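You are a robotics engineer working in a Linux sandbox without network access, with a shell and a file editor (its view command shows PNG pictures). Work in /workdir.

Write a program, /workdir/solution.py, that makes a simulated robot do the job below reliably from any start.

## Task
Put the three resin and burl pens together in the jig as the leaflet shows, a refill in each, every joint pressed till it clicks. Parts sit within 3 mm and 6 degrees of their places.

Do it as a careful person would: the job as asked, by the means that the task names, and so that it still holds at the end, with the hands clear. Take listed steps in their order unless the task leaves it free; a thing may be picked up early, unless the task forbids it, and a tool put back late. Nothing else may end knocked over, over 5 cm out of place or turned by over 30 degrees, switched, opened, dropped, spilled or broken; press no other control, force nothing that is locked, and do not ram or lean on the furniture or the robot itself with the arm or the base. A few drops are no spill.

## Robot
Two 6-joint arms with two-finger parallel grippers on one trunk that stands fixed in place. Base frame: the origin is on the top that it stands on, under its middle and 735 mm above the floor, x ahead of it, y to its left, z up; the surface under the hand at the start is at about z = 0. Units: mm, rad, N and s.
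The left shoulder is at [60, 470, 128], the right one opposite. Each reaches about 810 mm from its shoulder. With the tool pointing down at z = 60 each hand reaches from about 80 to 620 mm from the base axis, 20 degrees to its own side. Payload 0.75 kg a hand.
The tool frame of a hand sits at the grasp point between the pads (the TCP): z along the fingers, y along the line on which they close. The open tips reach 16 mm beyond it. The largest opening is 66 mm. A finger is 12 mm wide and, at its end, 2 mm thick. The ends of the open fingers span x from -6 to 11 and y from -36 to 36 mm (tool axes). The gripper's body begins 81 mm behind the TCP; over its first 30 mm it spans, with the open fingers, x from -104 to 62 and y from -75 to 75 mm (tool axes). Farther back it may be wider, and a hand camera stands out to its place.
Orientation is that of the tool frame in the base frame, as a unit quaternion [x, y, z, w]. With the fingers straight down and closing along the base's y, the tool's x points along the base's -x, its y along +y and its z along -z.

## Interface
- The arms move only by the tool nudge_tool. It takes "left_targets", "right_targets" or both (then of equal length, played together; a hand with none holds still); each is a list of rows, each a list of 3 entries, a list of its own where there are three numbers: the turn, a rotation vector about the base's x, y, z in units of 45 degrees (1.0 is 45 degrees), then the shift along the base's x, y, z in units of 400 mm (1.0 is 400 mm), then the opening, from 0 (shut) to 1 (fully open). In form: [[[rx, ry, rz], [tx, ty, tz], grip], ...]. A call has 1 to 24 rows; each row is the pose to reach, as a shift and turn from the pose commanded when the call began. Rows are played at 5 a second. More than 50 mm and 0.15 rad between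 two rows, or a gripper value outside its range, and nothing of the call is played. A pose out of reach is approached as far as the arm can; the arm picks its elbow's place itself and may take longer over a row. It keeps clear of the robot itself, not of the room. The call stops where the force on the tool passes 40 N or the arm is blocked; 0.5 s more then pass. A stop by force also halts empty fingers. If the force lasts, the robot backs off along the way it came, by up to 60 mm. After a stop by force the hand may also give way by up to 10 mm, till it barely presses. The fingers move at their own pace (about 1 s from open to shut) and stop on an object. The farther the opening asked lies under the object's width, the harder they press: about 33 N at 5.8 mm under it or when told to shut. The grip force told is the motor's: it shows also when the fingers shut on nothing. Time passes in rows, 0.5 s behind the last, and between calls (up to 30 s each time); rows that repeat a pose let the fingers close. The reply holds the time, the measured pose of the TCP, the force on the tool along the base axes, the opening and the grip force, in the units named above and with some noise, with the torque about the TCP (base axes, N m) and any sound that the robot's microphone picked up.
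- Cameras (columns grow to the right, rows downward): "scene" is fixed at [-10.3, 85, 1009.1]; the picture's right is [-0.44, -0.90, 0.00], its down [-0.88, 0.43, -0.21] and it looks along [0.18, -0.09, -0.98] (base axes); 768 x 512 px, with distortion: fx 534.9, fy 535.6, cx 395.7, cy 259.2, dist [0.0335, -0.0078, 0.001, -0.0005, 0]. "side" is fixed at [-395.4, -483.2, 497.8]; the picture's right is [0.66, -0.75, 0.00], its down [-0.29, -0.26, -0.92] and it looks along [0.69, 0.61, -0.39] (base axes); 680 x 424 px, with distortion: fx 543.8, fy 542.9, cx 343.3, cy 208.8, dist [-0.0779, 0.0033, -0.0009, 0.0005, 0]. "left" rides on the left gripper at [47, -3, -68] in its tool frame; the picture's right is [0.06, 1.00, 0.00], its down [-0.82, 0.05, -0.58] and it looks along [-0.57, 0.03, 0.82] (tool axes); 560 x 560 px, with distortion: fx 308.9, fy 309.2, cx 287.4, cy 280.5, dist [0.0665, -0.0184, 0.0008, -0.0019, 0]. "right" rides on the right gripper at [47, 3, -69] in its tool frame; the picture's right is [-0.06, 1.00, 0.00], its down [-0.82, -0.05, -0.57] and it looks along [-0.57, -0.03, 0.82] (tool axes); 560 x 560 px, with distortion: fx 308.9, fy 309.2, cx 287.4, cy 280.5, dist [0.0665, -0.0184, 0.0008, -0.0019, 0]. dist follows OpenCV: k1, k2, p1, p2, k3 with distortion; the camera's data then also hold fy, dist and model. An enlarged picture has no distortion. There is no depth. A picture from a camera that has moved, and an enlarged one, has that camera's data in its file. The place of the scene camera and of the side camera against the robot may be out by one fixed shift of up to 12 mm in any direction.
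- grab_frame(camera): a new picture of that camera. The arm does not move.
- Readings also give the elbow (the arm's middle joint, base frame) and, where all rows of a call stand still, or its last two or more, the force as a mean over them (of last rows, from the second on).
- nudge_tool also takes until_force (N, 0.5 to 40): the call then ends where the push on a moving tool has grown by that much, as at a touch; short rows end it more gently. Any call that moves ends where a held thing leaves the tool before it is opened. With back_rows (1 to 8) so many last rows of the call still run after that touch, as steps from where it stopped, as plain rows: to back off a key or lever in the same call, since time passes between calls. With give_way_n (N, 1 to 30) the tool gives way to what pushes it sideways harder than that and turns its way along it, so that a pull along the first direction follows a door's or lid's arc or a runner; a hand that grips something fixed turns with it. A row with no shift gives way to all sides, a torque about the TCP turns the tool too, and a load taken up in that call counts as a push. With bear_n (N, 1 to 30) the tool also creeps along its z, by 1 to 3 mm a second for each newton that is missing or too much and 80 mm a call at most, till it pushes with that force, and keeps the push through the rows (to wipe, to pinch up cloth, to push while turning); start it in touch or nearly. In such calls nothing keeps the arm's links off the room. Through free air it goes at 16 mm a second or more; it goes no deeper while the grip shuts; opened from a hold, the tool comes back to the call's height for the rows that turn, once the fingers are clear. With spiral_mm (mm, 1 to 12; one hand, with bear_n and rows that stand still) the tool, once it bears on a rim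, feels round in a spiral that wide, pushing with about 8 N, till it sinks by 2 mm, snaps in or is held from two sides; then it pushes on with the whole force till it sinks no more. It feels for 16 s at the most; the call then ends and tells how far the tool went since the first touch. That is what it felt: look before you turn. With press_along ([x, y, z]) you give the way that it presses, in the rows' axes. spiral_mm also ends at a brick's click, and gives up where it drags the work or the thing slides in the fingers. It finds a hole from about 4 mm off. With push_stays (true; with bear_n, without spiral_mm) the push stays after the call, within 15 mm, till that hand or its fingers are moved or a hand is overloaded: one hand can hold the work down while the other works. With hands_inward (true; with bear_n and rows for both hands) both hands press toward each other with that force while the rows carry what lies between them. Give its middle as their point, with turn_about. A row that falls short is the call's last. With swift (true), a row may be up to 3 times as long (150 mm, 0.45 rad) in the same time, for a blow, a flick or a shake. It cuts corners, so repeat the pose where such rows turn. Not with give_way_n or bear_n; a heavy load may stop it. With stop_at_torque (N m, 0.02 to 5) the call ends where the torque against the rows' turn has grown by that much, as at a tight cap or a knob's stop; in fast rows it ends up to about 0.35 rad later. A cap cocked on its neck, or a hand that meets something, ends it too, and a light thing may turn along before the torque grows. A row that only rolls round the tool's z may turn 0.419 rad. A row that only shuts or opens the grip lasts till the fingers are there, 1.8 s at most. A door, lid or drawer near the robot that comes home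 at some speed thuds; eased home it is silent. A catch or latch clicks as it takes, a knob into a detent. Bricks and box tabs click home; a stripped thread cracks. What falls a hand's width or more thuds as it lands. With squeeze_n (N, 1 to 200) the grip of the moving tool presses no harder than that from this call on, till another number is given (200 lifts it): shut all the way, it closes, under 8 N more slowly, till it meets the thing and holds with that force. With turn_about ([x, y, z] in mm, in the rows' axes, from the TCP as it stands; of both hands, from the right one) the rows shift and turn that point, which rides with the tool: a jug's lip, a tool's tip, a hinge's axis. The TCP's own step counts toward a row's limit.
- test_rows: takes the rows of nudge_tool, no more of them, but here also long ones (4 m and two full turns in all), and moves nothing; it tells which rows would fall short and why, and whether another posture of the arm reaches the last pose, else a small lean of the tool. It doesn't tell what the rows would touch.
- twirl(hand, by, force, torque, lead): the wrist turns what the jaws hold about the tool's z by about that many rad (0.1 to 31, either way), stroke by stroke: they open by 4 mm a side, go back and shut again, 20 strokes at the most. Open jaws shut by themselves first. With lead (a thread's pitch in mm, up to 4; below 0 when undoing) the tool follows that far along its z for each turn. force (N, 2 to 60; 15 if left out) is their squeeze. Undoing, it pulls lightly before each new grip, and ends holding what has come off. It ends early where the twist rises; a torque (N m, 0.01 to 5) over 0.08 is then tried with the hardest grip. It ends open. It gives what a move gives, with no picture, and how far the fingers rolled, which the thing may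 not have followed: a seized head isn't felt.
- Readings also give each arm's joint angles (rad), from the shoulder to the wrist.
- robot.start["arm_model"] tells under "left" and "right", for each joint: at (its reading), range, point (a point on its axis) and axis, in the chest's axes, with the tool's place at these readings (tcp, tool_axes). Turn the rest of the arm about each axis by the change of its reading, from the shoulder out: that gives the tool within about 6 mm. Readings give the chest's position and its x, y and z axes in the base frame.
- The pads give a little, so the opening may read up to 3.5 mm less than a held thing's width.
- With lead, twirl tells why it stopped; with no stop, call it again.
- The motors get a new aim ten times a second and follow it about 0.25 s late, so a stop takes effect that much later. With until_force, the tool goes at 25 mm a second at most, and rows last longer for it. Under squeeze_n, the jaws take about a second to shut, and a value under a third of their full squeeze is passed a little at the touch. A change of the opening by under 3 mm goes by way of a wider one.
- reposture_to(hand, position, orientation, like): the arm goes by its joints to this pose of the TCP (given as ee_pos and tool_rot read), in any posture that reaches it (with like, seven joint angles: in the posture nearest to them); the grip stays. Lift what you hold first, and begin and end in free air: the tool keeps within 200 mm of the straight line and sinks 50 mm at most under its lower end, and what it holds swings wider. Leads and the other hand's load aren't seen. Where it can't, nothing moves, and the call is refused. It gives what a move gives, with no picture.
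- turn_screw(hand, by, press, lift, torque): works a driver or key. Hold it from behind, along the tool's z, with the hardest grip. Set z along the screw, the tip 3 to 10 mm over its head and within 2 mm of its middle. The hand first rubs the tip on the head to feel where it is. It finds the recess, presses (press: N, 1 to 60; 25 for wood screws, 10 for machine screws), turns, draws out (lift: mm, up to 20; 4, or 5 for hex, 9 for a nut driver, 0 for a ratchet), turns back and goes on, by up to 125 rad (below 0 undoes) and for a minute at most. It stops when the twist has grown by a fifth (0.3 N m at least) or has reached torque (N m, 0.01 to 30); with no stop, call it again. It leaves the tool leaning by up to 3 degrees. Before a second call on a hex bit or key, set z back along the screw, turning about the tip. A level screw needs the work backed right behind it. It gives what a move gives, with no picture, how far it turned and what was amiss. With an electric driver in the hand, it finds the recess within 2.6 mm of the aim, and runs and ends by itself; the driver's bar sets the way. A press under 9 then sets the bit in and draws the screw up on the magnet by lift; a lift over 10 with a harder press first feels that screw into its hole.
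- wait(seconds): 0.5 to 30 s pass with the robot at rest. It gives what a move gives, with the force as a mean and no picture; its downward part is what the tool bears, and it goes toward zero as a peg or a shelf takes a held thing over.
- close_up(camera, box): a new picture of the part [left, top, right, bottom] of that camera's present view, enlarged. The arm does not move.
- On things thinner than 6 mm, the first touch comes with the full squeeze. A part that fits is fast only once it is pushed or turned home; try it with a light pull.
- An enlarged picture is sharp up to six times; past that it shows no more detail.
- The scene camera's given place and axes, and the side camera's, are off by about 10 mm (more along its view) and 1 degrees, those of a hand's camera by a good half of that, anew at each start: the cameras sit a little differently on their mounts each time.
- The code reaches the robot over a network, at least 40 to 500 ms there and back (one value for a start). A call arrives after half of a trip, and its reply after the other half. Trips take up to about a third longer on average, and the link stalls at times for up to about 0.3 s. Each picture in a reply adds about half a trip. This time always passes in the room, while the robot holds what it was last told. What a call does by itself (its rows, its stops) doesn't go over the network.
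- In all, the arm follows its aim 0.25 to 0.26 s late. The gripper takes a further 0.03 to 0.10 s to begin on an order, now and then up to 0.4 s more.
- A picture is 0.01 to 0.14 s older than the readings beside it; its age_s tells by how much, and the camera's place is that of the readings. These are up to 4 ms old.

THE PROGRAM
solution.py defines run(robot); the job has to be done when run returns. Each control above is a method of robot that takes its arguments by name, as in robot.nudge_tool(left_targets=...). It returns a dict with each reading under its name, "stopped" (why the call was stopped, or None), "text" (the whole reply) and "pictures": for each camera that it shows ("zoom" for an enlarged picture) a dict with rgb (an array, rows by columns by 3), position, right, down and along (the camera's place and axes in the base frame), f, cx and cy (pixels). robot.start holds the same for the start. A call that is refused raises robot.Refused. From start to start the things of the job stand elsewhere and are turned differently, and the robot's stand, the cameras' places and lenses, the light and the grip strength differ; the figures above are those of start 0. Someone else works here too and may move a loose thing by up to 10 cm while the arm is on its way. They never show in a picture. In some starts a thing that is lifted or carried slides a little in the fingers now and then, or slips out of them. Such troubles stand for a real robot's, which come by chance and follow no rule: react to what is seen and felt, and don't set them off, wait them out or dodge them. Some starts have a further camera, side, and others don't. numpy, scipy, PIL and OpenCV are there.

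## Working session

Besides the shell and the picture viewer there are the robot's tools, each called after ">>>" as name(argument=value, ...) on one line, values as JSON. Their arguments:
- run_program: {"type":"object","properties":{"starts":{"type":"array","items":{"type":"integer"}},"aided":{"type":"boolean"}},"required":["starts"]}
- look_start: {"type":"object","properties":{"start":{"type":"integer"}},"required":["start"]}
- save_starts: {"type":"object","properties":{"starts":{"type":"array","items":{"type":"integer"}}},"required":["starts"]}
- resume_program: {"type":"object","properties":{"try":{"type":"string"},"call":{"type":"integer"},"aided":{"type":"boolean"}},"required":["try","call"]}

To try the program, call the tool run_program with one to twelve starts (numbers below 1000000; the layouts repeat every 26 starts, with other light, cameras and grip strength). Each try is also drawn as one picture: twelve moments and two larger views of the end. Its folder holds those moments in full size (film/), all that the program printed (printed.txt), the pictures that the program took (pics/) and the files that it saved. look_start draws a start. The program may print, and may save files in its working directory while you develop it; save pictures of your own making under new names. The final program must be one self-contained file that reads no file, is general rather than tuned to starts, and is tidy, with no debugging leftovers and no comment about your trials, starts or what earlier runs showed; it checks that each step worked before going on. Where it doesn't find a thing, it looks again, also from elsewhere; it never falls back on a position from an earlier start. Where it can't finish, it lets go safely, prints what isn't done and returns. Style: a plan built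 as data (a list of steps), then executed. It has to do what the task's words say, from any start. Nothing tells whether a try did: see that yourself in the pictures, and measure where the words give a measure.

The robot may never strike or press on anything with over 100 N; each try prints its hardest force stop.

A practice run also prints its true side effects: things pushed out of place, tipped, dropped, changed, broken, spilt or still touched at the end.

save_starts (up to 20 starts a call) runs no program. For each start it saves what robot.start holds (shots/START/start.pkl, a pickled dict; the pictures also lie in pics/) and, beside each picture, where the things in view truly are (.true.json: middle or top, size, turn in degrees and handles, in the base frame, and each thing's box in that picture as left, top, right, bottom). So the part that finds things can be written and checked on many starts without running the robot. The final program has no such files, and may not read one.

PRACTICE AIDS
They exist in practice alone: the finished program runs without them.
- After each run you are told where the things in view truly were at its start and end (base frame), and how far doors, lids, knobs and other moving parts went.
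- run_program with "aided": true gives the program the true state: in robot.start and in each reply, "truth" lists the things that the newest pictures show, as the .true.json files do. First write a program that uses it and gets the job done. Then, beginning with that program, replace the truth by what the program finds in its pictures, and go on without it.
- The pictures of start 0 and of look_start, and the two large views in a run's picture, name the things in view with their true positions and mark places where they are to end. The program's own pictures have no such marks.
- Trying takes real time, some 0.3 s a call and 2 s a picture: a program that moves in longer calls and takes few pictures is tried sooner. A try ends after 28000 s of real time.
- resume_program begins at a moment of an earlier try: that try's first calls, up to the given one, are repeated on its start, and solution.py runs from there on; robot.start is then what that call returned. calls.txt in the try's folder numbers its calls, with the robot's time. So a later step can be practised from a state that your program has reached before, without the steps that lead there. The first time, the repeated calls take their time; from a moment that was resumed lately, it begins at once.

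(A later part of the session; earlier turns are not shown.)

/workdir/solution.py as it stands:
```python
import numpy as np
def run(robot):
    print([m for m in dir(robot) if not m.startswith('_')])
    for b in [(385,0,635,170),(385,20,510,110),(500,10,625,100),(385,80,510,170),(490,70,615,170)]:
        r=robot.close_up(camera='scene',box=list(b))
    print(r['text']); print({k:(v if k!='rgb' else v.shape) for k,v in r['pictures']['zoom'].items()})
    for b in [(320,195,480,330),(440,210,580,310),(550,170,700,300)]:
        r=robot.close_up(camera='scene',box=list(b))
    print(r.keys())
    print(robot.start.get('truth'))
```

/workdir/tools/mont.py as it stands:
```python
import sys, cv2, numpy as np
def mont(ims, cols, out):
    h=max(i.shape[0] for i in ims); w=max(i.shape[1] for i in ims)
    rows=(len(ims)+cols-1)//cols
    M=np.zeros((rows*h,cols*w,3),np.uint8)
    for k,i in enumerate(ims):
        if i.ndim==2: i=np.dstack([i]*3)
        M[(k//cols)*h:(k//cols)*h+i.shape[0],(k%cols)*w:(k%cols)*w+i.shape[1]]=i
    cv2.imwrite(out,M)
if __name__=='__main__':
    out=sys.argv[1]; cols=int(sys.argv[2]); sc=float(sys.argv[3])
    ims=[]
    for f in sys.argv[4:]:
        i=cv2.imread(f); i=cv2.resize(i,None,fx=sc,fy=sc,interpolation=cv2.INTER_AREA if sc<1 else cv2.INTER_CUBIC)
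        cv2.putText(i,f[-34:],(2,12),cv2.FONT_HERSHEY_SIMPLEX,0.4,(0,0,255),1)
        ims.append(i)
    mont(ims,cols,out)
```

```bash
cd /workdir; ls -R runs/003_start4; cut -c1-600 runs/003_start4/printed.txt; cat runs/003_start4/calls.txt; python3 tools/mont.py view/a.png 2 1 $(ls runs/003_start4/pics/*zoom*.png | sed -n 2,5p);  python3 tools/mont.py view/b.png 2 1 $(ls runs/003_start4/pics/*zoom*.png | sed -n '1p;6,8p')
```

```text
runs/003_start4:
calls.txt
film
film.png
pics
printed.txt
solution.py

runs/003_start4/film:
00_0s.png
01_0s.png
02_0s.png
03_0s.png
04_0s.png
05_0s.png
06_2s.png
07_2s.png
08_2s.png
09_2s.png
10_2s.png
11_2s.png

runs/003_start4/pics:
000_left.json
000_left.png
000_right.json
000_right.png
000_scene.json
000_scene.png
000_side.json
000_side.png
001_zoom.json
001_zoom.png
002_zoom.json
002_zoom.png
003_zoom.json
003_zoom.png
004_zoom.json
004_zoom.png
005_zoom.json
005_zoom.png
006_zoom.json
006_zoom.png
007_zoom.json
007_zoom.png
008_zoom.json
008_zoom.png
['Refused', 'start']
5.14 times; it has an f, cx and cy of its own
{'position': array([-127.4,   53.6, 1111.7]), 'right': array([-0.1249, -0.9922,  0.    ]), 'down': array([-0.9269,  0.1167, -0.3566]), 'along': array([ 0.3538, -0.0445, -0.9343]), 'f': 3360.0, 'cx': -419.4, 'cy': 968.5, 'age_s': 0.117, 'rgb': (512, 768, 3)}
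dict_keys(['stopped', 'text', '3.95 times; it has an f, cx and cy of its own', 'truth', 'pictures'])
[{'name': 'gold nib', 'centre': [217.0, -15.0, 41.0], 'size': [13.0, 13.0, 42.0], 'yaw': -90.0, 'tilt': 0, 'foot_top_z': [20.0, 62.0]}, {'name': 'ink refill', 'centre': [363.0, -336.0, 71.0], 'size': [5.0, 5.0, 98.0], 'yaw': -90.0, 'tilt': 2, 'foot_top_z': [22.0, 120.0]}, {'name': 'silver nib', 'centre': [217.0, 37.0, 41.0], 'size': [13.0, 13.0, 42.0], 'yaw': -90.0, 'tilt': 0, 'foot_top_z': [20.0, 62.0]}, {'name': 'ink refill', 'centre': [364.0, -388.0, 71.0], 'size': [5.0, 5.0, 98.0], 'yaw': -90.0, 'tilt': 2, 'foot_top_z': [22.0, 120.0]}, {'name': 'black nib', 'centre': [217.0, 89.0, 41.0], '
1 0.1 s close_up
2 0.4 s close_up
3 0.6 s close_up
4 0.9 s close_up
5 1.1 s close_up
6 1.4 s close_up
7 1.6 s close_up
8 1.9 s close_up
```

View /workdir/view/a.png

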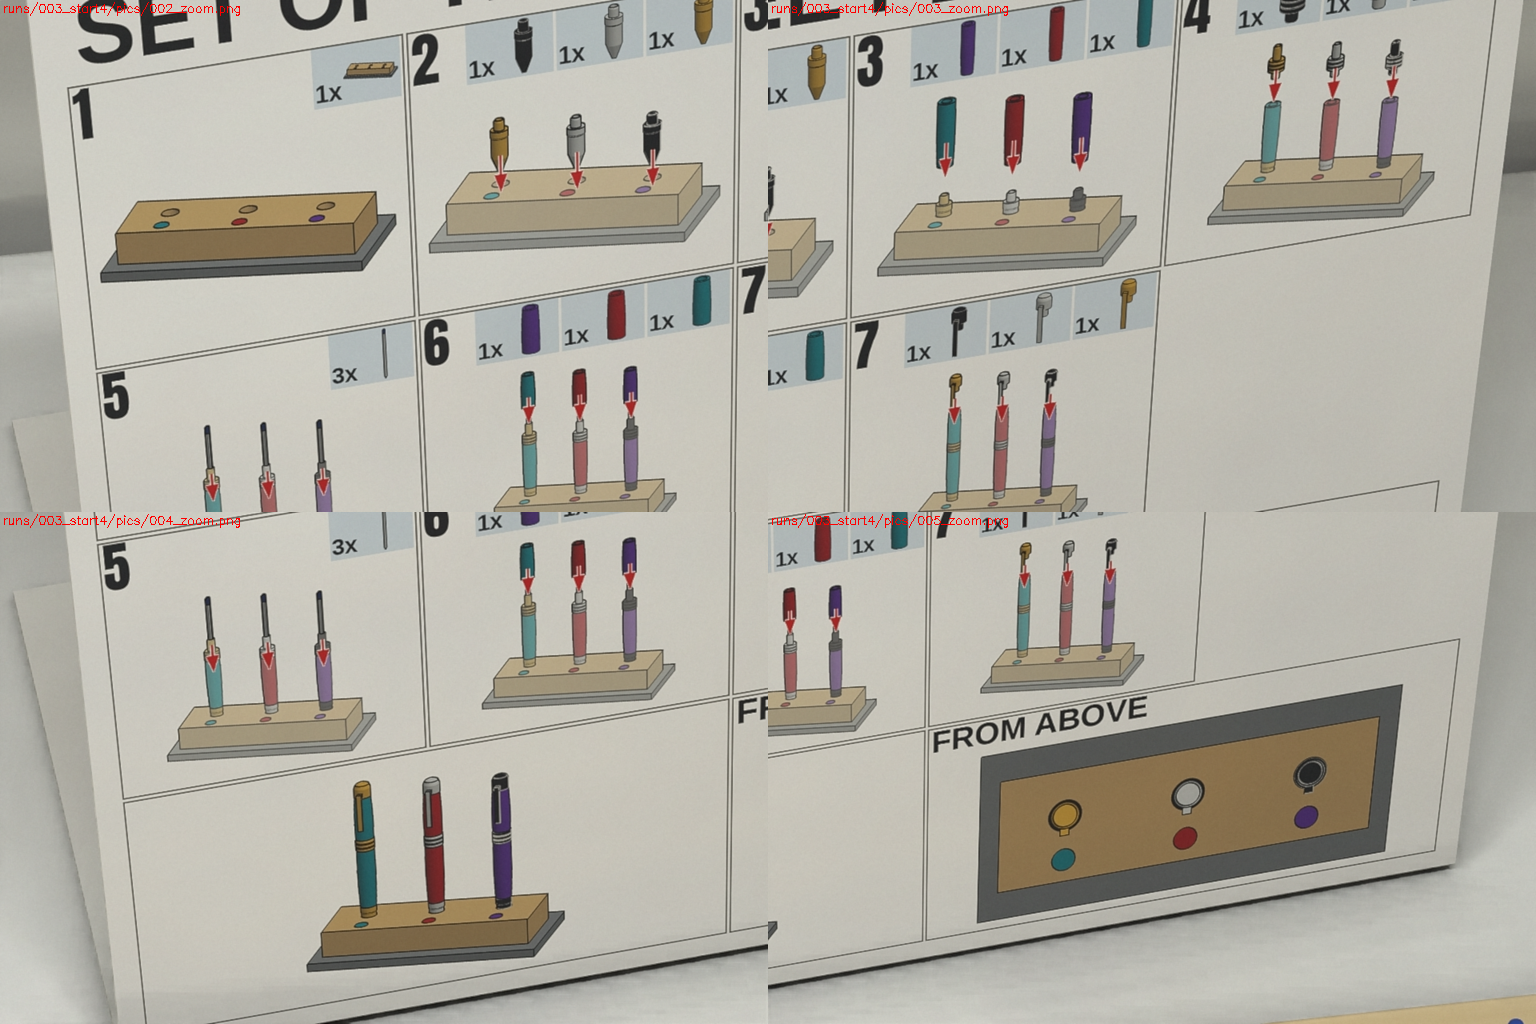

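View /workdir/view/b.png

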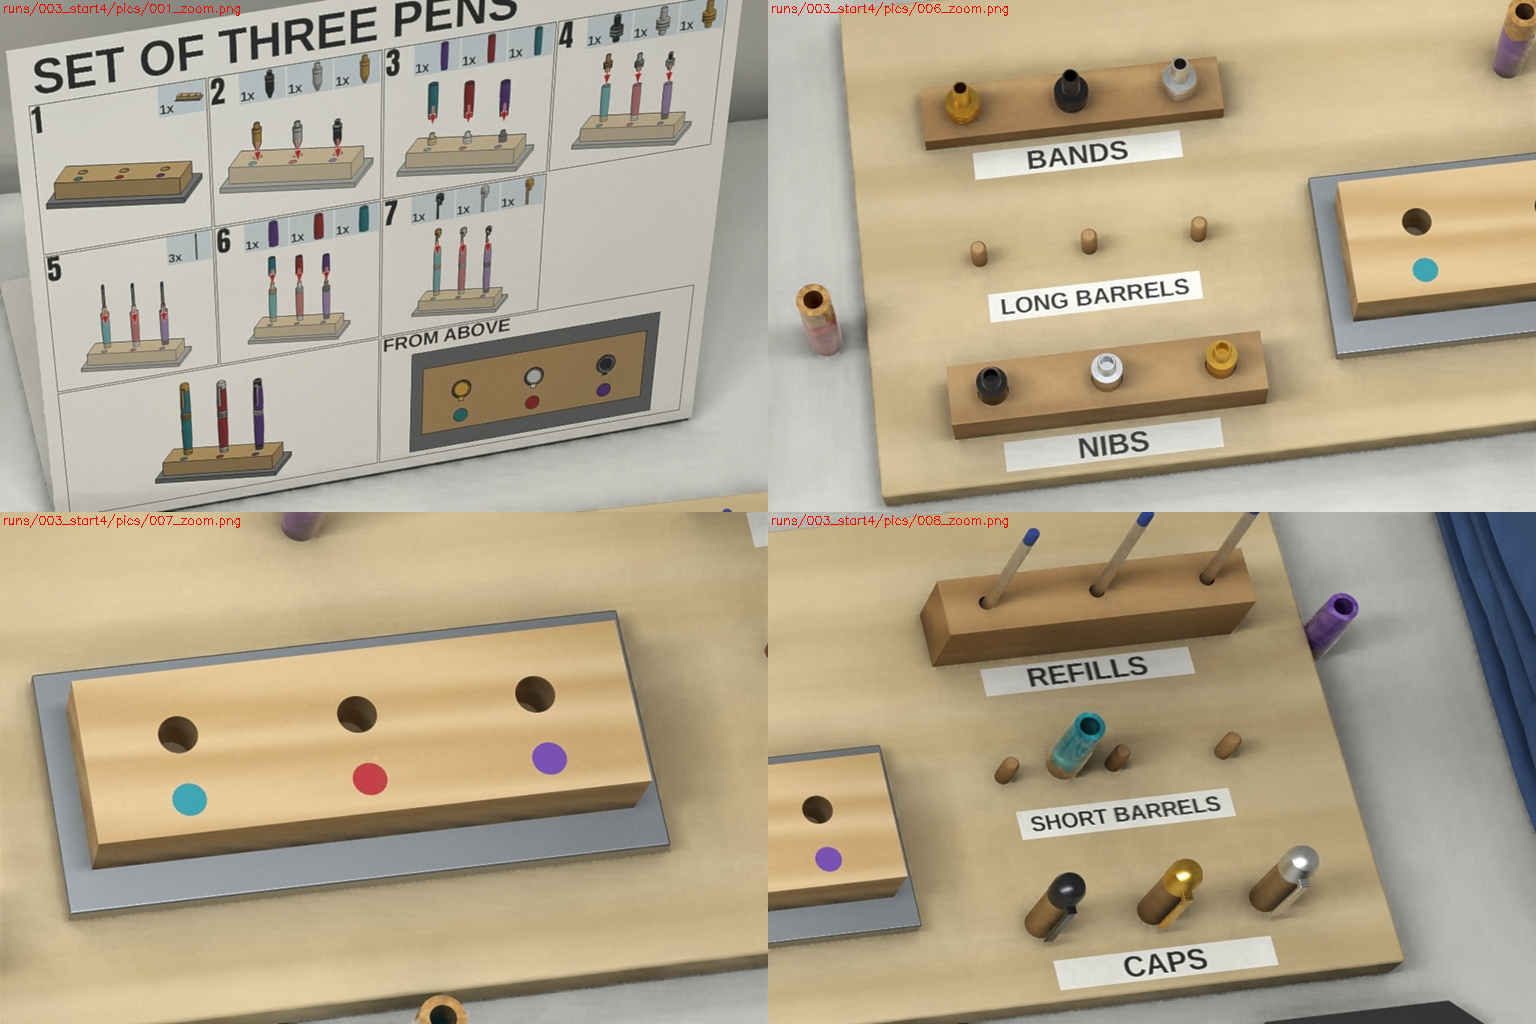

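```bash
cd /workdir; python3 - <<'E'
import json,pickle,numpy as np
for s in range(40):
    T={}
    for c in ['scene','side','left','right']:
        try:
            for t in json.load(open(f'shots/{s}/pics/000_{c}.true.json'))['things']: T[(t['name'],tuple(t['centre']))]=t
        except FileNotFoundError: pass
    st=pickle.load(open(f'shots/{s}/start.pkl','rb'))
    N={k[0]:v for k,v in T.items()}
    f=lambda n: f"{int(N[n]['centre'][0])},{int(N[n]['centre'][1])}" if n in N else '-'
    print(s,[f(n) for n in ['gold nib','silver nib','black nib','gold band','silver band','black band','gold clip cap','silver clip cap']],N['gold nib']['yaw'],np.round(st['left_ee_pos']).astype(int),np.round(st['right_ee_pos']).astype(int),np.round(st['pictures']['scene']['position']).astype(int),round(st['pictures']['scene']['f']), np.round(st['pictures']['side']['position']).astype(int),st['chest position'])
E
```

```text
0 ['217,185', '217,237', '217,289', '363,289', '363,185', '363,237', '215,-187', '215,-239'] -90.0 [330 124 236] [ 331 -123  236] [ -10   85 1009] 535 [-395 -483  498] [-0.0, -0.1, 127.8]
1 ['217,-15', '217,37', '217,89', '363,89', '363,-15', '363,37', '215,-387', '215,-439'] -90.0 [396 469 294] [ 356 -370  300] [ -88 -115 1095] 571 [-315  762  437] [-0.1, 0.1, 128.1]
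2 ['217,85', '217,137', '217,189', '363,189', '363,85', '363,137', '215,-287', '215,-339'] -90.0 [339  99 256] [ 324 -266  278] [-61 -19 961] 536 [-250  565  418] [-0.0, -0.2, 128.0]
3 ['217,185', '217,237', '217,289', '363,289', '363,185', '363,237', '215,-187', '215,-239'] -90.0 [276  87 279] [ 320 -151  237] [  30   84 1029] 525 [560 758 469] [-0.1, 0.0, 127.9]
4 ['217,-15', '217,37', '217,89', '363,89', '363,-15', '363,37', '215,-387', '215,-439'] -90.0 [394 472 202] [ 266 -401  352] [-127   54 1112] 654 [-378  709  478] [-0.1, 0.0, 128.0]
5 ['217,185', '217,237', '217,289', '363,289', '363,185', '363,237', '215,-187', '215,-239'] -90.0 [339  97 235] [ 332 -120  236] [ 429 1016  824] 691 [-355 -577  423] [0.1, -0.1, 128.0]
6 ['217,85', '217,137', '217,189', '363,189', '363,85', '363,137', '215,-287', '215,-339'] -90.0 [349  50 235] [ 363 -292  237] [-106   20 1318] 691 [-354  512  341] [0.0, -0.0, 127.8]
7 ['217,185', '217,237', '217,289', '363,289', '363,185', '363,237', '215,-187', '215,-239'] -90.0 [328 130 236] [ 318 -156  236] [  21   14 1003] 665 [-233 -572  459] [-0.0, 0.1, 127.9]
8 ['217,-15', '217,37', '217,89', '363,89', '363,-15', '363,37', '215,-387', '215,-439'] -90.0 [395 469 262] [ 334 -370  270] [ -24  -77 1132] 545 [-875 1245  536] [0.1, -0.0, 128.1]
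9 ['217,-15', '217,37', '217,89', '363,89', '363,-15', '363,37', '215,-387', '215,-439'] -90.0 [396 471 268] [ 318 -458  274] [ -98 -243 1120] 550 [-464  664  480] [0.0, 0.0, 127.9]
10 ['217,35', '217,87', '217,139', '363,139', '363,35', '363,87', '215,-337', '215,-389'] -90.0 [300 469 324] [ 280 -312  332] [ -20  167 1127] 639 [ 93 963 443] [-0.1, 0.0, 127.9]
11 ['217,185', '217,237', '217,289', '363,289', '363,185', '363,237', '215,-187', '215,-239'] -90.0 [349 230 238] [343 -83 236] [-132  -25  991] 536 [-270 -637  393] [-0.2, 0.0, 127.9]
12 ['217,185', '217,237', '217,289', '363,289', '363,185', '363,237', '215,-187', '215,-239'] -90.0 [337 103 235] [ 302 -185  289] [   8  -22 1017] 536 [-374  585  535] [-0.1, -0.1, 128.1]
13 ['217,185', '217,237', '217,289', '363,289', '363,185', '363,237', '215,-187', '215,-239'] -90.0 [332 122 268] [ 322 -146  286] [  40   78 1014] 562 [-295 -558  368] [-0.2, 0.1, 128.1]
14 ['217,35', '217,87', '217,139', '363,139', '363,35', '363,87', '215,-337', '215,-389'] -90.0 [396 472 297] [ 342 -468  303] [ 140  142 1164] 474 [-1000  1178   471] [0.0, 0.0, 128.1]
15 ['217,185', '217,237', '217,289', '363,289', '363,185', '363,237', '215,-187', '215,-239'] -90.0 [305 180 237] [ 322 -146  275] [ -43  188 1030] 588 [-373  634  482] [-0.1, 0.0, 128.0]
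16 ['217,185', '217,237', '217,289', '363,289', '363,185', '363,237', '215,-187', '215,-239'] -90.0 [306 177 267] [ 328 -130  236] [-116   78  979] 672 [-366  582  452] [0.0, -0.1, 128.0]
17 ['217,185', '217,237', '217,289', '363,289', '363,185', '363,237', '215,-187', '215,-239'] -90.0 [303 183 291] [ 330 -122  236] [ -88 -146  956] 466 [-335 -530  526] [-0.0, -0.1, 127.9]
18 ['217,-65', '217,-13', '217,39', '363,39', '363,-65', '363,-13', '215,-437', '215,-489'] -90.0 [394 471 202] [ 280 -363  361] [  31  177 1092] 643 [-641  892  492] [0.0, 0.0, 128.1]
19 ['217,35', '217,87', '217,139', '363,139', '363,35', '363,87', '215,-337', '215,-389'] -90.0 [396 469 275] [ 315 -313  280] [ -52   42 1096] 567 [-415  636  488] [0.1, -0.1, 128.1]
20 ['217,-115', '217,-63', '217,-11', '363,-11', '363,-115', '363,-63', '215,-487', '215,-539'] -90.0 [396 468 257] [ 370 -401  265] [  17  -58 1146] 600 [-464  612  384] [-0.0, -0.1, 128.0]
21 ['217,35', '217,87', '217,139', '363,139', '363,35', '363,87', '215,-337', '215,-389'] -90.0 [350  42 235] [ 325 -338  281] [-130  -48  935] 593 [-216  551  434] [-0.2, 0.0, 128.3]
22 ['217,-65', '217,-13', '217,39', '363,39', '363,-65', '363,-13', '215,-437', '215,-489'] -90.0 [300 470 313] [ 317 -408  319] [-191   66 1406] 691 [-15 851 453] [0.1, 0.1, 128.2]
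23 ['217,185', '217,237', '217,289', '363,289', '363,185', '363,237', '215,-187', '215,-239'] -90.0 [285  44 260] [ 355 -267  238] [ 41  46 999] 487 [ 557 1013  619] [0.1, -0.1, 127.9]
24 ['217,-115', '217,-63', '217,-11', '363,-11', '363,-115', '363,-63', '215,-487', '215,-539'] -90.0 [396 470 306] [ 368 -409  312] [ -97  -57 1121] 618 [-229  813  372] [0.1, 0.1, 128.2]
25 ['217,185', '217,237', '217,289', '363,289', '363,185', '363,237', '215,-187', '215,-239'] -90.0 [280  69 274] [ 321 -268  237] [ -43 -199  990] 549 [-384 -534  526] [-0.2, -0.1, 128.0]
26 ['217,185', '217,237', '217,289', '363,289', '363,185', '363,237', '215,-187', '215,-239'] -90.0 [338 103 267] [ 315 -161  276] [  89  188 1016] 523 [-430 -491  387] [0.1, -0.1, 127.8]
27 ['217,-15', '217,37', '217,89', '363,89', '363,-15', '363,37', '215,-387', '215,-439'] -90.0 [397 469 300] [ 332 -382  307] [-130   -5 1089] 582 [-323  757  432] [0.1, -0.1, 128.2]
28 ['217,85', '217,137', '217,189', '363,189', '363,85', '363,137', '215,-287', '215,-339'] -90.0 [287  29 256] [ 306 -178  237] [ -71 -106  959] 591 [ 36 673 437] [0.2, 0.2, 128.0]
29 ['217,185', '217,237', '217,289', '363,289', '363,185', '363,237', '215,-187', '215,-239'] -90.0 [323 143 236] [ 310 -171  237] [-87  81 995] 571 [-414  539  490] [-0.1, 0.1, 127.9]
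30 ['217,-15', '217,37', '217,89', '363,89', '363,-15', '363,37', '215,-387', '215,-439'] -90.0 [300 470 320] [ 261 -328  326] [ 191  108 1159] 691 [-651  964  423] [-0.0, 0.2, 127.9]
31 ['217,185', '217,237', '217,289', '363,289', '363,185', '363,237', '215,-187', '215,-239'] -90.0 [318 154 236] [ 326 -134  236] [-114  121  975] 638 [-385 -534  453] [-0.0, 0.2, 128.1]
32 ['217,85', '217,137', '217,189', '363,189', '363,85', '363,137', '215,-287', '215,-339'] -90.0 [286  31 235] [ 302 -184  297] [519 373 850] 491 [-308  554  355] [-0.0, -0.2, 127.8]
33 ['217,185', '217,237', '217,289', '363,289', '363,185', '363,237', '215,-187', '215,-239'] -90.0 [329 126 236] [ 337 -108  263] [  25  100 1006] 494 [ 369 1217  474] [0.1, -0.1, 128.0]
34 ['217,-15', '217,37', '217,89', '363,89', '363,-15', '363,37', '215,-387', '215,-439'] -90.0 [396 469 286] [ 285 -398  294] [ -96   78 1109] 616 [-241  728  584] [-0.2, -0.1, 128.0]
35 ['217,-15', '217,37', '217,89', '363,89', '363,-15', '363,37', '215,-387', '215,-439'] -90.0 [396 471 288] [ 283 -394  294] [-111  169 1122] 648 [-883 1165  886] [0.0, 0.2, 127.8]
36 ['217,35', '217,87', '217,139', '363,139', '363,35', '363,87', '215,-337', '215,-389'] -90.0 [396 469 276] [ 383 -445  282] [  -7   81 1118] 585 [-339  702  567] [0.0, 0.1, 128.0]
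37 ['217,185', '217,237', '217,289', '363,289', '363,185', '363,237', '215,-187', '215,-239'] -90.0 [385 254 237] [340 -95 236] [  36  -47 1037] 431 [-387  648  438] [0.1, 0.0, 128.2]
38 ['217,185', '217,237', '217,289', '363,289', '363,185', '363,237', '215,-187', '215,-239'] -90.0 [345  70 235] [ 314 -164  281] [  13   96 1021] 490 [588 792 353] [-0.1, 0.0, 128.1]
39 ['217,185', '217,237', '217,289', '363,289', '363,185', '363,237', '215,-187', '215,-239'] -90.0 [335 112 236] [ 316 -157  237] [-44  -7 985] 628 [-375 -407  519] [-0.0, -0.1, 128.1]
```

```bash
cd /workdir; python3 tools/mont.py view/a.png 4 0.6 shots/{7..25}/pics/000_scene.png shots/26/pics/000_scene.png
```

```text
(no output)
```

View /workdir/view/a.png

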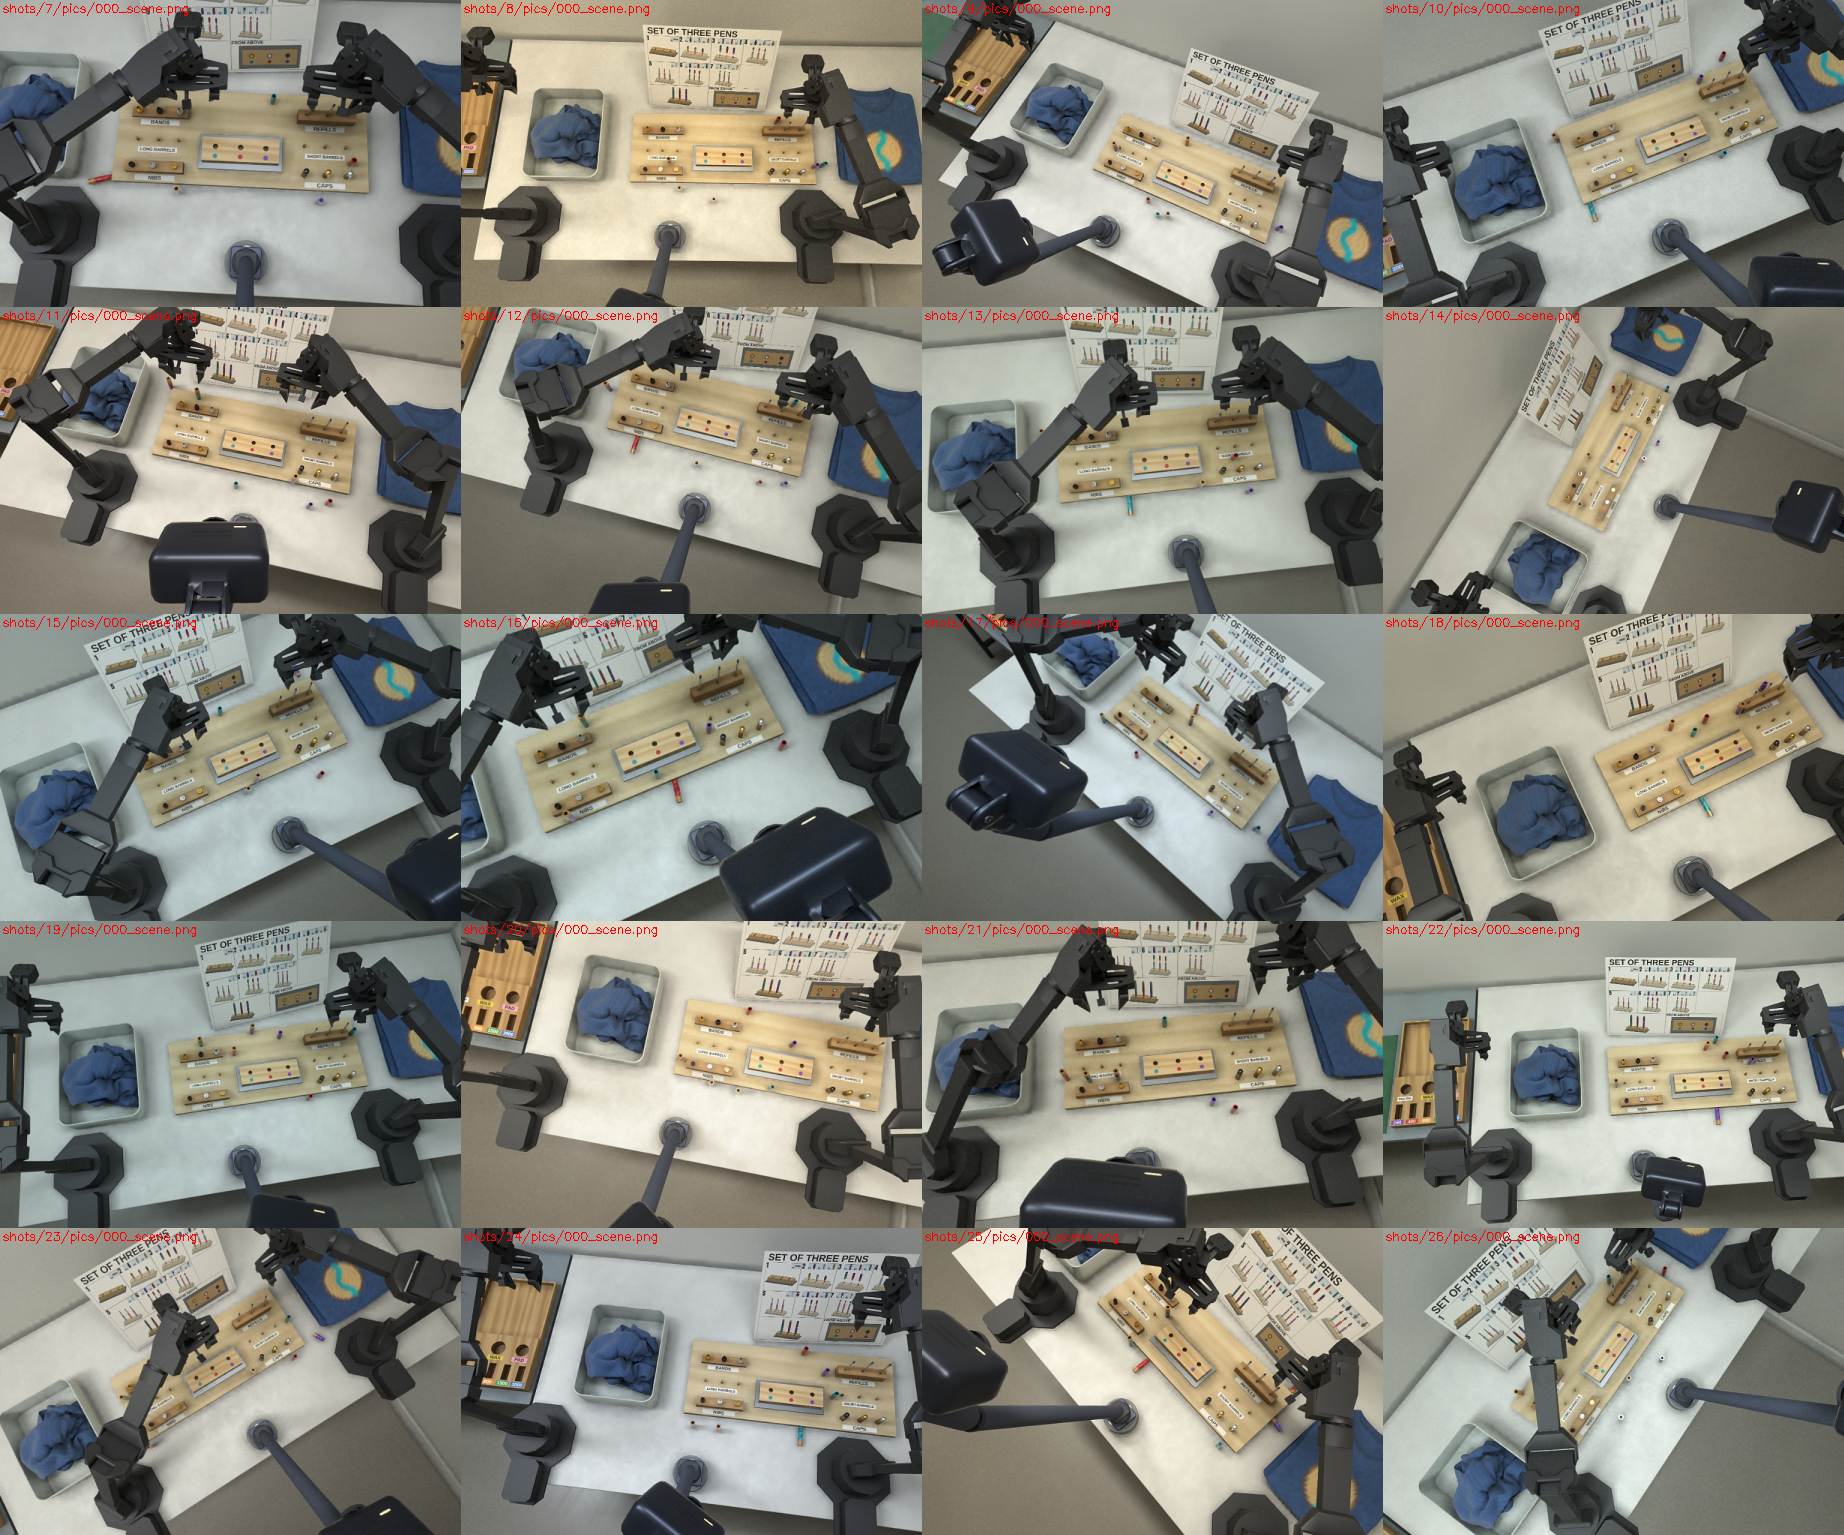

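```bash
cd /workdir; mkdir -p exp; cat > exp/base.py <<'E'
import numpy as np, pickle, math, time
from scipy.spatial.transform import Rotation as Rot
def rv(v): return Rot.from_rotvec(v).as_matrix()
def lg(R): return Rot.from_matrix(R).as_rotvec()
DOWN=np.diag([-1.,1.,-1.])
def tool(yaw,tilt=0): # deg; tilt>0: fingers point toward yaw direction, camera below
    return rv([0,0,math.radians(yaw)])@rv([0,-math.radians(tilt),0])@DOWN
class Rig:
    def __init__(s,robot):
        s.r=robot; s.last=robot.start; s.log=[]
        s.cmd={h:s.meas(h) for h in('left','right')}; s.grip={'left':1.,'right':1.}
    def meas(s,h): return Rot.from_quat(s.last[h+'_tool_rot']).as_matrix(),np.array(s.last[h+'_ee_pos'],float)
    def rec(s,kind,r,**kw):
        d={k:v for k,v in r.items() if k!='pictures'}
        d['pics']={c:{k:v for k,v in p.items() if k!='rgb'} for c,p in r.get('pictures',{}).items()}
        d.update(kind=kind,cmd={h:(a.copy(),b.copy()) for h,(a,b) in s.cmd.items()},**kw); s.log.append(d)
    def go(s,h,p=None,R=None,grip=None,step=40.,hold=0,**kw):
        R0,p0=s.cmd[h]; p=p0 if p is None else np.array(p,float); R=R0 if R is None else R
        if grip is not None: s.grip[h]=grip
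        w=lg(R@R0.T); n=max(1,int(math.ceil(max(np.linalg.norm(p-p0)/step,np.linalg.norm(w)/0.13))))
        poses=[(rv(w*k/n)@R0,p0+(p-p0)*k/n) for k in range(1,n+1)]+[(R,p)]*hold
        return s.play(h,poses,**kw)
    def play(s,h,poses,**kw):
        for i in range(0,len(poses),24):
            R0,p0=s.cmd[h]; ch=poses[i:i+24]
            rows=[[(lg(R@R0.T)/(math.pi/4)).tolist(),((p-p0)/400).tolist(),float(s.grip[h])] for R,p in ch]
            r=s.r.nudge_tool(**{h+'_targets':rows},**kw); s.last=r; s.cmd[h]=ch[-1]; s.rec('move',r,hand=h)
            if r['stopped']: print('STOP',r['stopped']); break
        return r
    def pic(s,c,box=None,tag=None):
        r=s.r.grab_frame(camera=c) if box is None else s.r.close_up(camera=c,box=[float(b) for b in box])
        s.rec('pic',r,cam=c,box=box,tag=tag,state={k:v for k,v in s.last.items() if k not in('pictures','truth')}); return r
    def save(s): pickle.dump(dict(log=s.log,start={k:v for k,v in s.r.start.items() if k!='pictures'}),open('log.pkl','wb'))
    def show(s,h,t=''):
        R,p=s.meas(h); Rc,pc=s.cmd[h]
        print(t,h,'t',s.last['time'],'err',np.round(p-pc,1),'rot',np.round(np.degrees(lg(R@Rc.T)),2),'F',s.last[h+'_ft_force'],'w',s.last[h+'_width'])
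E
cat > exp/e1.py <<'E'
def run(robot):
    g=Rig(robot)
    try:
        r=g.go('left',[250,400,280]); print(r['text'],r.keys(),r['pictures'].keys()); g.show('left')
        g.go('right',[250,-420,280]); g.show('right')
        r=g.pic('scene'); print(r['text'],r.keys())
        for b in [(160,170,340,350),(290,150,440,280),(390,80,550,240)]: g.pic('scene',b)
        for b in [(230,190,400,300),(300,230,440,330),(410,220,600,390)]: g.pic('side',b)
        for h,sg in (('left',1),('right',-1)):
            for p,yaw,tilt in [((290,25,230),0,0),((290,25,140),0,0),((290,25+60*sg,100),0,0),((290,25,140),-50*sg,0),((290,25,140),-50*sg,30),((290,25,140),40*sg,0),((230,25+210*sg,170),0,0),((300,25+210*sg,170),0,0),((290,25+210*sg,170),-90*sg,0),((290,25+210*sg,170),90*sg,0),((290,25+150*sg,170),-90*sg,30)]:
                g.go(h,p,tool(yaw,tilt)); g.show(h,str((p,yaw,tilt))); g.pic(h,tag='cal')
            g.go(h,[250,410*sg,280],tool(0))
    finally: g.save()
E
cat exp/base.py exp/e1.py > solution.py
```

```text
(no output)
```

>>> run_program(starts=[0])

```text
start 0: the program ran to its end; ended at 74 s after 59 calls; force stops 0; side effects: none; picture: runs/004_start0/film.png
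truly, at the start (base frame, mm): gold nib middle [217.0, 185.0, 41.0], turned -90.0 degrees; ink refill middle [363.0, -136.0, 71.0], turned -90.0 degrees; silver nib middle [217.0, 237.0, 41.0], turned -90.0 degrees; ink refill middle [364.0, -188.0, 71.0], turned -90.0 degrees; black nib middle [217.0, 289.0, 41.0], turned -90.0 degrees; ink refill middle [364.0, -239.0, 71.0], turned -90.0 degrees; long teal barrel middle [118.0, 171.0, 29.0], turned -33.0 degrees; gold band middle [363.0, 289.0, 38.0], turned -90.0 degrees; short teal barrel middle [410.0, -177.0, 39.0], turned 100.0 degrees; gold clip cap middle [215.0, -187.0, 46.0], turned -90.0 degrees; long red barrel middle [422.0, 290.0, 47.0], turned 25.0 degrees; silver band middle [363.0, 185.0, 38.0], turned -90.0 degrees; short red barrel middle [279.0, -313.0, 21.0], turned 137.0 degrees; silver clip cap middle [215.0, -239.0, 46.0], turned -90.0 degrees; long purple barrel middle [167.0, 58.0, 29.0], turned -35.0 degrees; black band middle [363.0, 237.0, 38.0], turned -90.0 degrees
truly, at the end (base frame, mm): gold nib middle [217.0, 185.0, 41.0], turned -90.0 degrees; ink refill middle [363.0, -136.0, 71.0], turned -90.0 degrees; silver nib middle [217.0, 237.0, 41.0], turned -90.0 degrees; ink refill middle [364.0, -188.0, 71.0], turned -90.0 degrees; black nib middle [217.0, 289.0, 41.0], turned -90.0 degrees; ink refill middle [364.0, -239.0, 71.0], turned -90.0 degrees; long teal barrel middle [118.0, 171.0, 29.0], turned -33.0 degrees; gold band middle [363.0, 289.0, 38.0], turned -90.0 degrees; short teal barrel middle [410.0, -177.0, 39.0], turned 100.0 degrees; gold clip cap middle [215.0, -187.0, 46.0], turned -90.0 degrees; long red barrel middle [422.0, 290.0, 47.0], turned 25.0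 degrees; silver band middle [363.0, 185.0, 38.0], turned -90.0 degrees; short red barrel middle [279.0, -313.0, 21.0], turned 137.0 degrees; silver clip cap middle [215.0, -239.0, 46.0], turned -90.0 degrees; long purple barrel middle [167.0, 58.0, 29.0], turned -35.0 degrees; black band middle [363.0, 237.0, 38.0], turned -90.0 degrees
3.6] w 65.9
taken dict_keys(['stopped', 'text', 'taken', 'pictures'])
((290, 25, 230), 0, 0) left t 8.7 err [ 0.7  3.  -0.5] rot [ 0.11 -0.34 -0.11] F [-4.2, 10.0, -5.2] w 65.9
((290, 25, 140), 0, 0) left t 10.1 err [ 0.4  1.4 -8.4] rot [ 0.92  0.11 -0.23] F [5.8, -10.5, 0.7] w 65.9
((290, 85, 100), 0, 0) left t 11.4 err [-0.9  0.9 -3.3] rot [0.57 0.11 0.23] F [3.8, -7.7, -1.1] w 65.9
((290, 25, 140), -50, 0) left t 13.7 err [0.4 4.5 0.1] rot [-0.12  0.82  0.46] F [-4.1, 9.4, -2.3] w 65.9
((290, 25, 140), -50, 30) left t 15.5 err [ 0.6  1.3 -6.9] rot [ 0.95  1.14 -0.4 ] F [3.5, -7.4, -0.6] w 65.9
((290, 25, 140), 40, 0) left t 19.0 err [-1.7  2.4  0.1] rot [ 0.97 -0.99 -0.85] F [-4.2, 8.1, -3.1] w 65.9
((230, 235, 170), 0, 0) left t 21.1 err [ 0.5 -2.1  3.6] rot [-0.23 -0.34  0.34] F [3.5, -4.5, 1.2] w 65.9
((300, 235, 170), 0, 0) left t 22.3 err [-3.5  3.1  1.7] rot [-0.23  0.    0.23] F [-4.1, 2.6, -2.5] w 65.9
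((290, 235, 170), -90, 0) left t 25.8 err [-1.1  2.3  2.7] rot [0.16 1.94 0.81] F [-0.8, 1.8, -1.9] w 65.9
((290, 235, 170), 90, 0) left t 32.4 err [-2.   2.8  3.4] rot [ 1.46 -0.32 -0.32] F [-2.8, 4.4, -1.7] w 65.9
((290, 175, 170), -90, 30) left t 38.9 err [-4.   2.2  0.6] rot [ 0.08  1.69 -0.28] F [-5.0, 2.8, -2.1] w 65.9
((290, 25, 230), 0, 0) right t 45.5 err [ -0.6 -24.4   2. ] rot [-0.34  0.    0.11] F [-0.9, -3.5, -0.6] w 65.9
((290, 25, 140), 0, 0) right t 47.2 err [ -0.8 -24.1  -8.4] rot [-1.15  0.46  0.23] F [6.3, 12.7, 1.4] w 65.9
((290, -35, 100), 0, 0) right t 48.4 err [ -3.1 -23.2  -4. ] rot [-0.8   0.34 -0.  ] F [4.8, 9.7, -0.2] w 65.9
((290, 25, 140), 50, 0) right t 50.8 err [ -0.8 -28.2   1.5] rot [-0.08  0.98 -0.82] F [-4.8, -11.0, -2.7] w 65.9
((290, 25, 140), 50, 30) right t 52.9 err [  0.  -25.8  -6.1] rot [-1.13  1.34  0.25] F [4.1, 7.9, 0.0] w 65.9
((290, 25, 140), -40, 0) right t 56.4 err [ -5.5 -25.2   1.4] rot [-1.11 -0.69  0.85] F [-5.6, -11.0, -3.5] w 65.9
((230, -185, 170), 0, 0) right t 58.5 err [ -2.2 -20.9   5. ] rot [ 0.23 -0.11 -0.11] F [3.3, 5.6, 1.2] w 65.9
((300, -185, 170), 0, 0) right t 59.9 err [ -5.5 -26.    4.3] rot [ 0.34  0.11 -0.11] F [-4.1, -3.6, -3.0] w 65.9
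((290, -185, 170), 90, 0) right t 63.3 err [ -1.1 -25.7   4.9] rot [-0.08  1.86 -0.81] F [1.2, -0.1, 0.5] w 65.9
((290, -185, 170), -90, 0) right t 69.0 err [ -4.6 -23.8   4.8] rot [ -2.41  -0.58 -44.82] F [-0.7, -0.6, -0.1] w 65.9
((290, -125, 170), 90, 30) right t 70.9 err [ -5.6 -80.4   4.8] rot [-16.14 -33.04 133.43] F [1.4, 1.5, 1.2] w 65.9
```

```bash
cd /workdir; d=$(ls -d runs/* | tail -1); echo $d; ls $d $d/pics | head -30; cat $d/printed.txt
```

```text
runs/004_start0
runs/004_start0:
calls.txt
film
film.png
log.pkl
pics
printed.txt
solution.py

runs/004_start0/pics:
000_left.json
000_left.png
000_right.json
000_right.png
000_scene.json
000_scene.png
000_side.json
000_side.png
003_scene.json
003_scene.png
004_zoom.json
004_zoom.png
005_zoom.json
005_zoom.png
006_zoom.json
006_zoom.png
007_zoom.json
007_zoom.png
008_zoom.json
008_zoom.png
time: 2.2
left_ee_pos: [252.1, 398.1, 286.5]
left_tool_rot: [0.001, 1.0, 0.003, -0.005]
left_ft_force: [3.4, -2.0, 2.2]
left_ft_torque: [0.03, -0.13, 0.14]
left_width: 65.9
left_grip_force: 0.1
left_joint angles: [0.361, -0.48, 0.0, 1.834, -0.003, 1.799, 0.358]
left_elbow: [-20.0, 499.9, 421.9]
right_ee_pos: [331.5, -122.3, 235.7]
right_tool_rot: [-0.002, 1.0, -0.008, -0.004]
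right_ft_force: [2.1, 3.1, 3.0]
right_ft_torque: [-0.04, 0.12, 0.02]
right_width: 65.9
right_grip_force: 0.0
right_joint angles: [0.909, 0.305, 0.0, 1.133, -0.003, 1.719, 0.904]
right_elbow: [150.0, -354.0, 396.0]
left joints allow a turn about the tool's z of: [3.316, -2.618]
chest position: [-0.0, -0.1, 127.8]
chest axes: [[1.0, 0.0, 0.0], [0.0, 1.0, 0.0], [0.0, 0.0, 1.0]] dict_keys(['stopped', 'text', 'time', 'left_ee_pos', 'left_tool_rot', 'left_ft_force', 'left_ft_torque', 'left_width', 'left_grip_force', 'left_joint angles', 'left_elbow', 'right_ee_pos', 'right_tool_rot', 'right_ft_force', 'right_ft_torque', 'right_width', 'right_grip_force', 'right_joint angles', 'right_elbow', "left joints allow a turn about the tool's z of", 'chest position', 'chest axes', 'pictures']) dict_keys([])
 left t 2.2 err [ 2.1 -1.9  6.5] rot [-0.57 -0.23  0.23] F [3.4, -2.0, 2.2] w 65.9
 right t 4.5 err [0.7 1.8 5.6] rot [ 0.69 -0.23 -0.12] F [3.9, 2.2, 3.6] w 65.9
taken dict_keys(['stopped', 'text', 'taken', 'pictures'])
((290, 25, 230), 0, 0) left t 8.7 err [ 0.7  3.  -0.5] rot [ 0.11 -0.34 -0.11] F [-4.2, 10.0, -5.2] w 65.9
((290, 25, 140), 0, 0) left t 10.1 err [ 0.4  1.4 -8.4] rot [ 0.92  0.11 -0.23] F [5.8, -10.5, 0.7] w 65.9
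((290, 85, 100), 0, 0) left t 11.4 err [-0.9  0.9 -3.3] rot [0.57 0.11 0.23] F [3.8, -7.7, -1.1] w 65.9
((290, 25, 140), -50, 0) left t 13.7 err [0.4 4.5 0.1] rot [-0.12  0.82  0.46] F [-4.1, 9.4, -2.3] w 65.9
((290, 25, 140), -50, 30) left t 15.5 err [ 0.6  1.3 -6.9] rot [ 0.95  1.14 -0.4 ] F [3.5, -7.4, -0.6] w 65.9
((290, 25, 140), 40, 0) left t 19.0 err [-1.7  2.4  0.1] rot [ 0.97 -0.99 -0.85] F [-4.2, 8.1, -3.1] w 65.9
((230, 235, 170), 0, 0) left t 21.1 err [ 0.5 -2.1  3.6] rot [-0.23 -0.34  0.34] F [3.5, -4.5, 1.2] w 65.9
((300, 235, 170), 0, 0) left t 22.3 err [-3.5  3.1  1.7] rot [-0.23  0.    0.23] F [-4.1, 2.6, -2.5] w 65.9
((290, 235, 170), -90, 0) left t 25.8 err [-1.1  2.3  2.7] rot [0.16 1.94 0.81] F [-0.8, 1.8, -1.9] w 65.9
((290, 235, 170), 90, 0) left t 32.4 err [-2.   2.8  3.4] rot [ 1.46 -0.32 -0.32] F [-2.8, 4.4, -1.7] w 65.9
((290, 175, 170), -90, 30) left t 38.9 err [-4.   2.2  0.6] rot [ 0.08  1.69 -0.28] F [-5.0, 2.8, -2.1] w 65.9
((290, 25, 230), 0, 0) right t 45.5 err [ -0.6 -24.4   2. ] rot [-0.34  0.    0.11] F [-0.9, -3.5, -0.6] w 65.9
((290, 25, 140), 0, 0) right t 47.2 err [ -0.8 -24.1  -8.4] rot [-1.15  0.46  0.23] F [6.3, 12.7, 1.4] w 65.9
((290, -35, 100), 0, 0) right t 48.4 err [ -3.1 -23.2  -4. ] rot [-0.8   0.34 -0.  ] F [4.8, 9.7, -0.2] w 65.9
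((290, 25, 140), 50, 0) right t 50.8 err [ -0.8 -28.2   1.5] rot [-0.08  0.98 -0.82] F [-4.8, -11.0, -2.7] w 65.9
((290, 25, 140), 50, 30) right t 52.9 err [  0.  -25.8  -6.1] rot [-1.13  1.34  0.25] F [4.1, 7.9, 0.0] w 65.9
((290, 25, 140), -40, 0) right t 56.4 err [ -5.5 -25.2   1.4] rot [-1.11 -0.69  0.85] F [-5.6, -11.0, -3.5] w 65.9
((230, -185, 170), 0, 0) right t 58.5 err [ -2.2 -20.9   5. ] rot [ 0.23 -0.11 -0.11] F [3.3, 5.6, 1.2] w 65.9
((300, -185, 170), 0, 0) right t 59.9 err [ -5.5 -26.    4.3] rot [ 0.34  0.11 -0.11] F [-4.1, -3.6, -3.0] w 65.9
((290, -185, 170), 90, 0) right t 63.3 err [ -1.1 -25.7   4.9] rot [-0.08  1.86 -0.81] F [1.2, -0.1, 0.5] w 65.9
((290, -185, 170), -90, 0) right t 69.0 err [ -4.6 -23.8   4.8] rot [ -2.41  -0.58 -44.82] F [-0.7, -0.6, -0.1] w 65.9
((290, -125, 170), 90, 30) right t 70.9 err [ -5.6 -80.4   4.8] rot [-16.14 -33.04 133.43] F [1.4, 1.5, 1.2] w 65.9
```

```bash
cd /workdir; d=runs/004_start0; ls $d/pics/*.png | xargs -n1 basename | tr '\n' ' '; python3 tools/mont.py view/a.png 4 0.8 $(ls $d/pics/0[1-9]*_left.png) $d/pics/042_right.png; python3 - <<'E'
import pickle
L=pickle.load(open('runs/004_start0/log.pkl','rb'))['log']
for l in L:
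    if l['kind']=='move':
        ex=[x for x in l['text'].split('\n') if not any(x.startswith(k) for k in('time','left_','right_','chest','left joints','right joints'))]
        if ex: print(l['time'],ex)
print(L[2]['text'])
E
```

```text
000_left.png 000_right.png 000_scene.png 000_side.png 003_scene.png 004_zoom.png 005_zoom.png 006_zoom.png 007_zoom.png 008_zoom.png 009_zoom.png 011_left.png 014_left.png 016_left.png 018_left.png 021_left.png 023_left.png 026_left.png 028_left.png 030_left.png 034_left.png 038_left.png 042_right.png 044_right.png 046_right.png 049_right.png 051_right.png 054_right.png 056_right.png 058_right.png 061_right.png 065_right.png 068_right.png 45.5 ['right hand out of reach, approached as far as the arm can: row 12 (row 12: the arm is stretched; short by 23.0 mm and 0.0 rad)']
68.2 ['right hand out of reach, approached as far as the arm can: row 20 (row 20: joint 6 at its end (1 is at the shoulder); short by 2.0 mm and 0.14 rad)']
69.0 ['right hand out of reach, approached as far as the arm can: row 1 (row 1: joint 6 at its end (1 is at the shoulder); short by 1.0 mm and 0.122 rad)']
70.1 ['right hand out of reach, approached as far as the arm can: row 1 (row 1: joint 6 at its end (1 is at the shoulder); short by 2.0 mm and 0.122 rad)']
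70.9 ['right hand out of reach, approached as far as the arm can: row 1 (row 1: joint 6 at its end (1 is at the shoulder); short by 2.0 mm and 0.122 rad)']
74.4 ['right hand out of reach, approached as far as the arm can: row 13 (row 13: joint 5 at its end (1 is at the shoulder); short by 7.0 mm and 0.035 rad)']
taken
```

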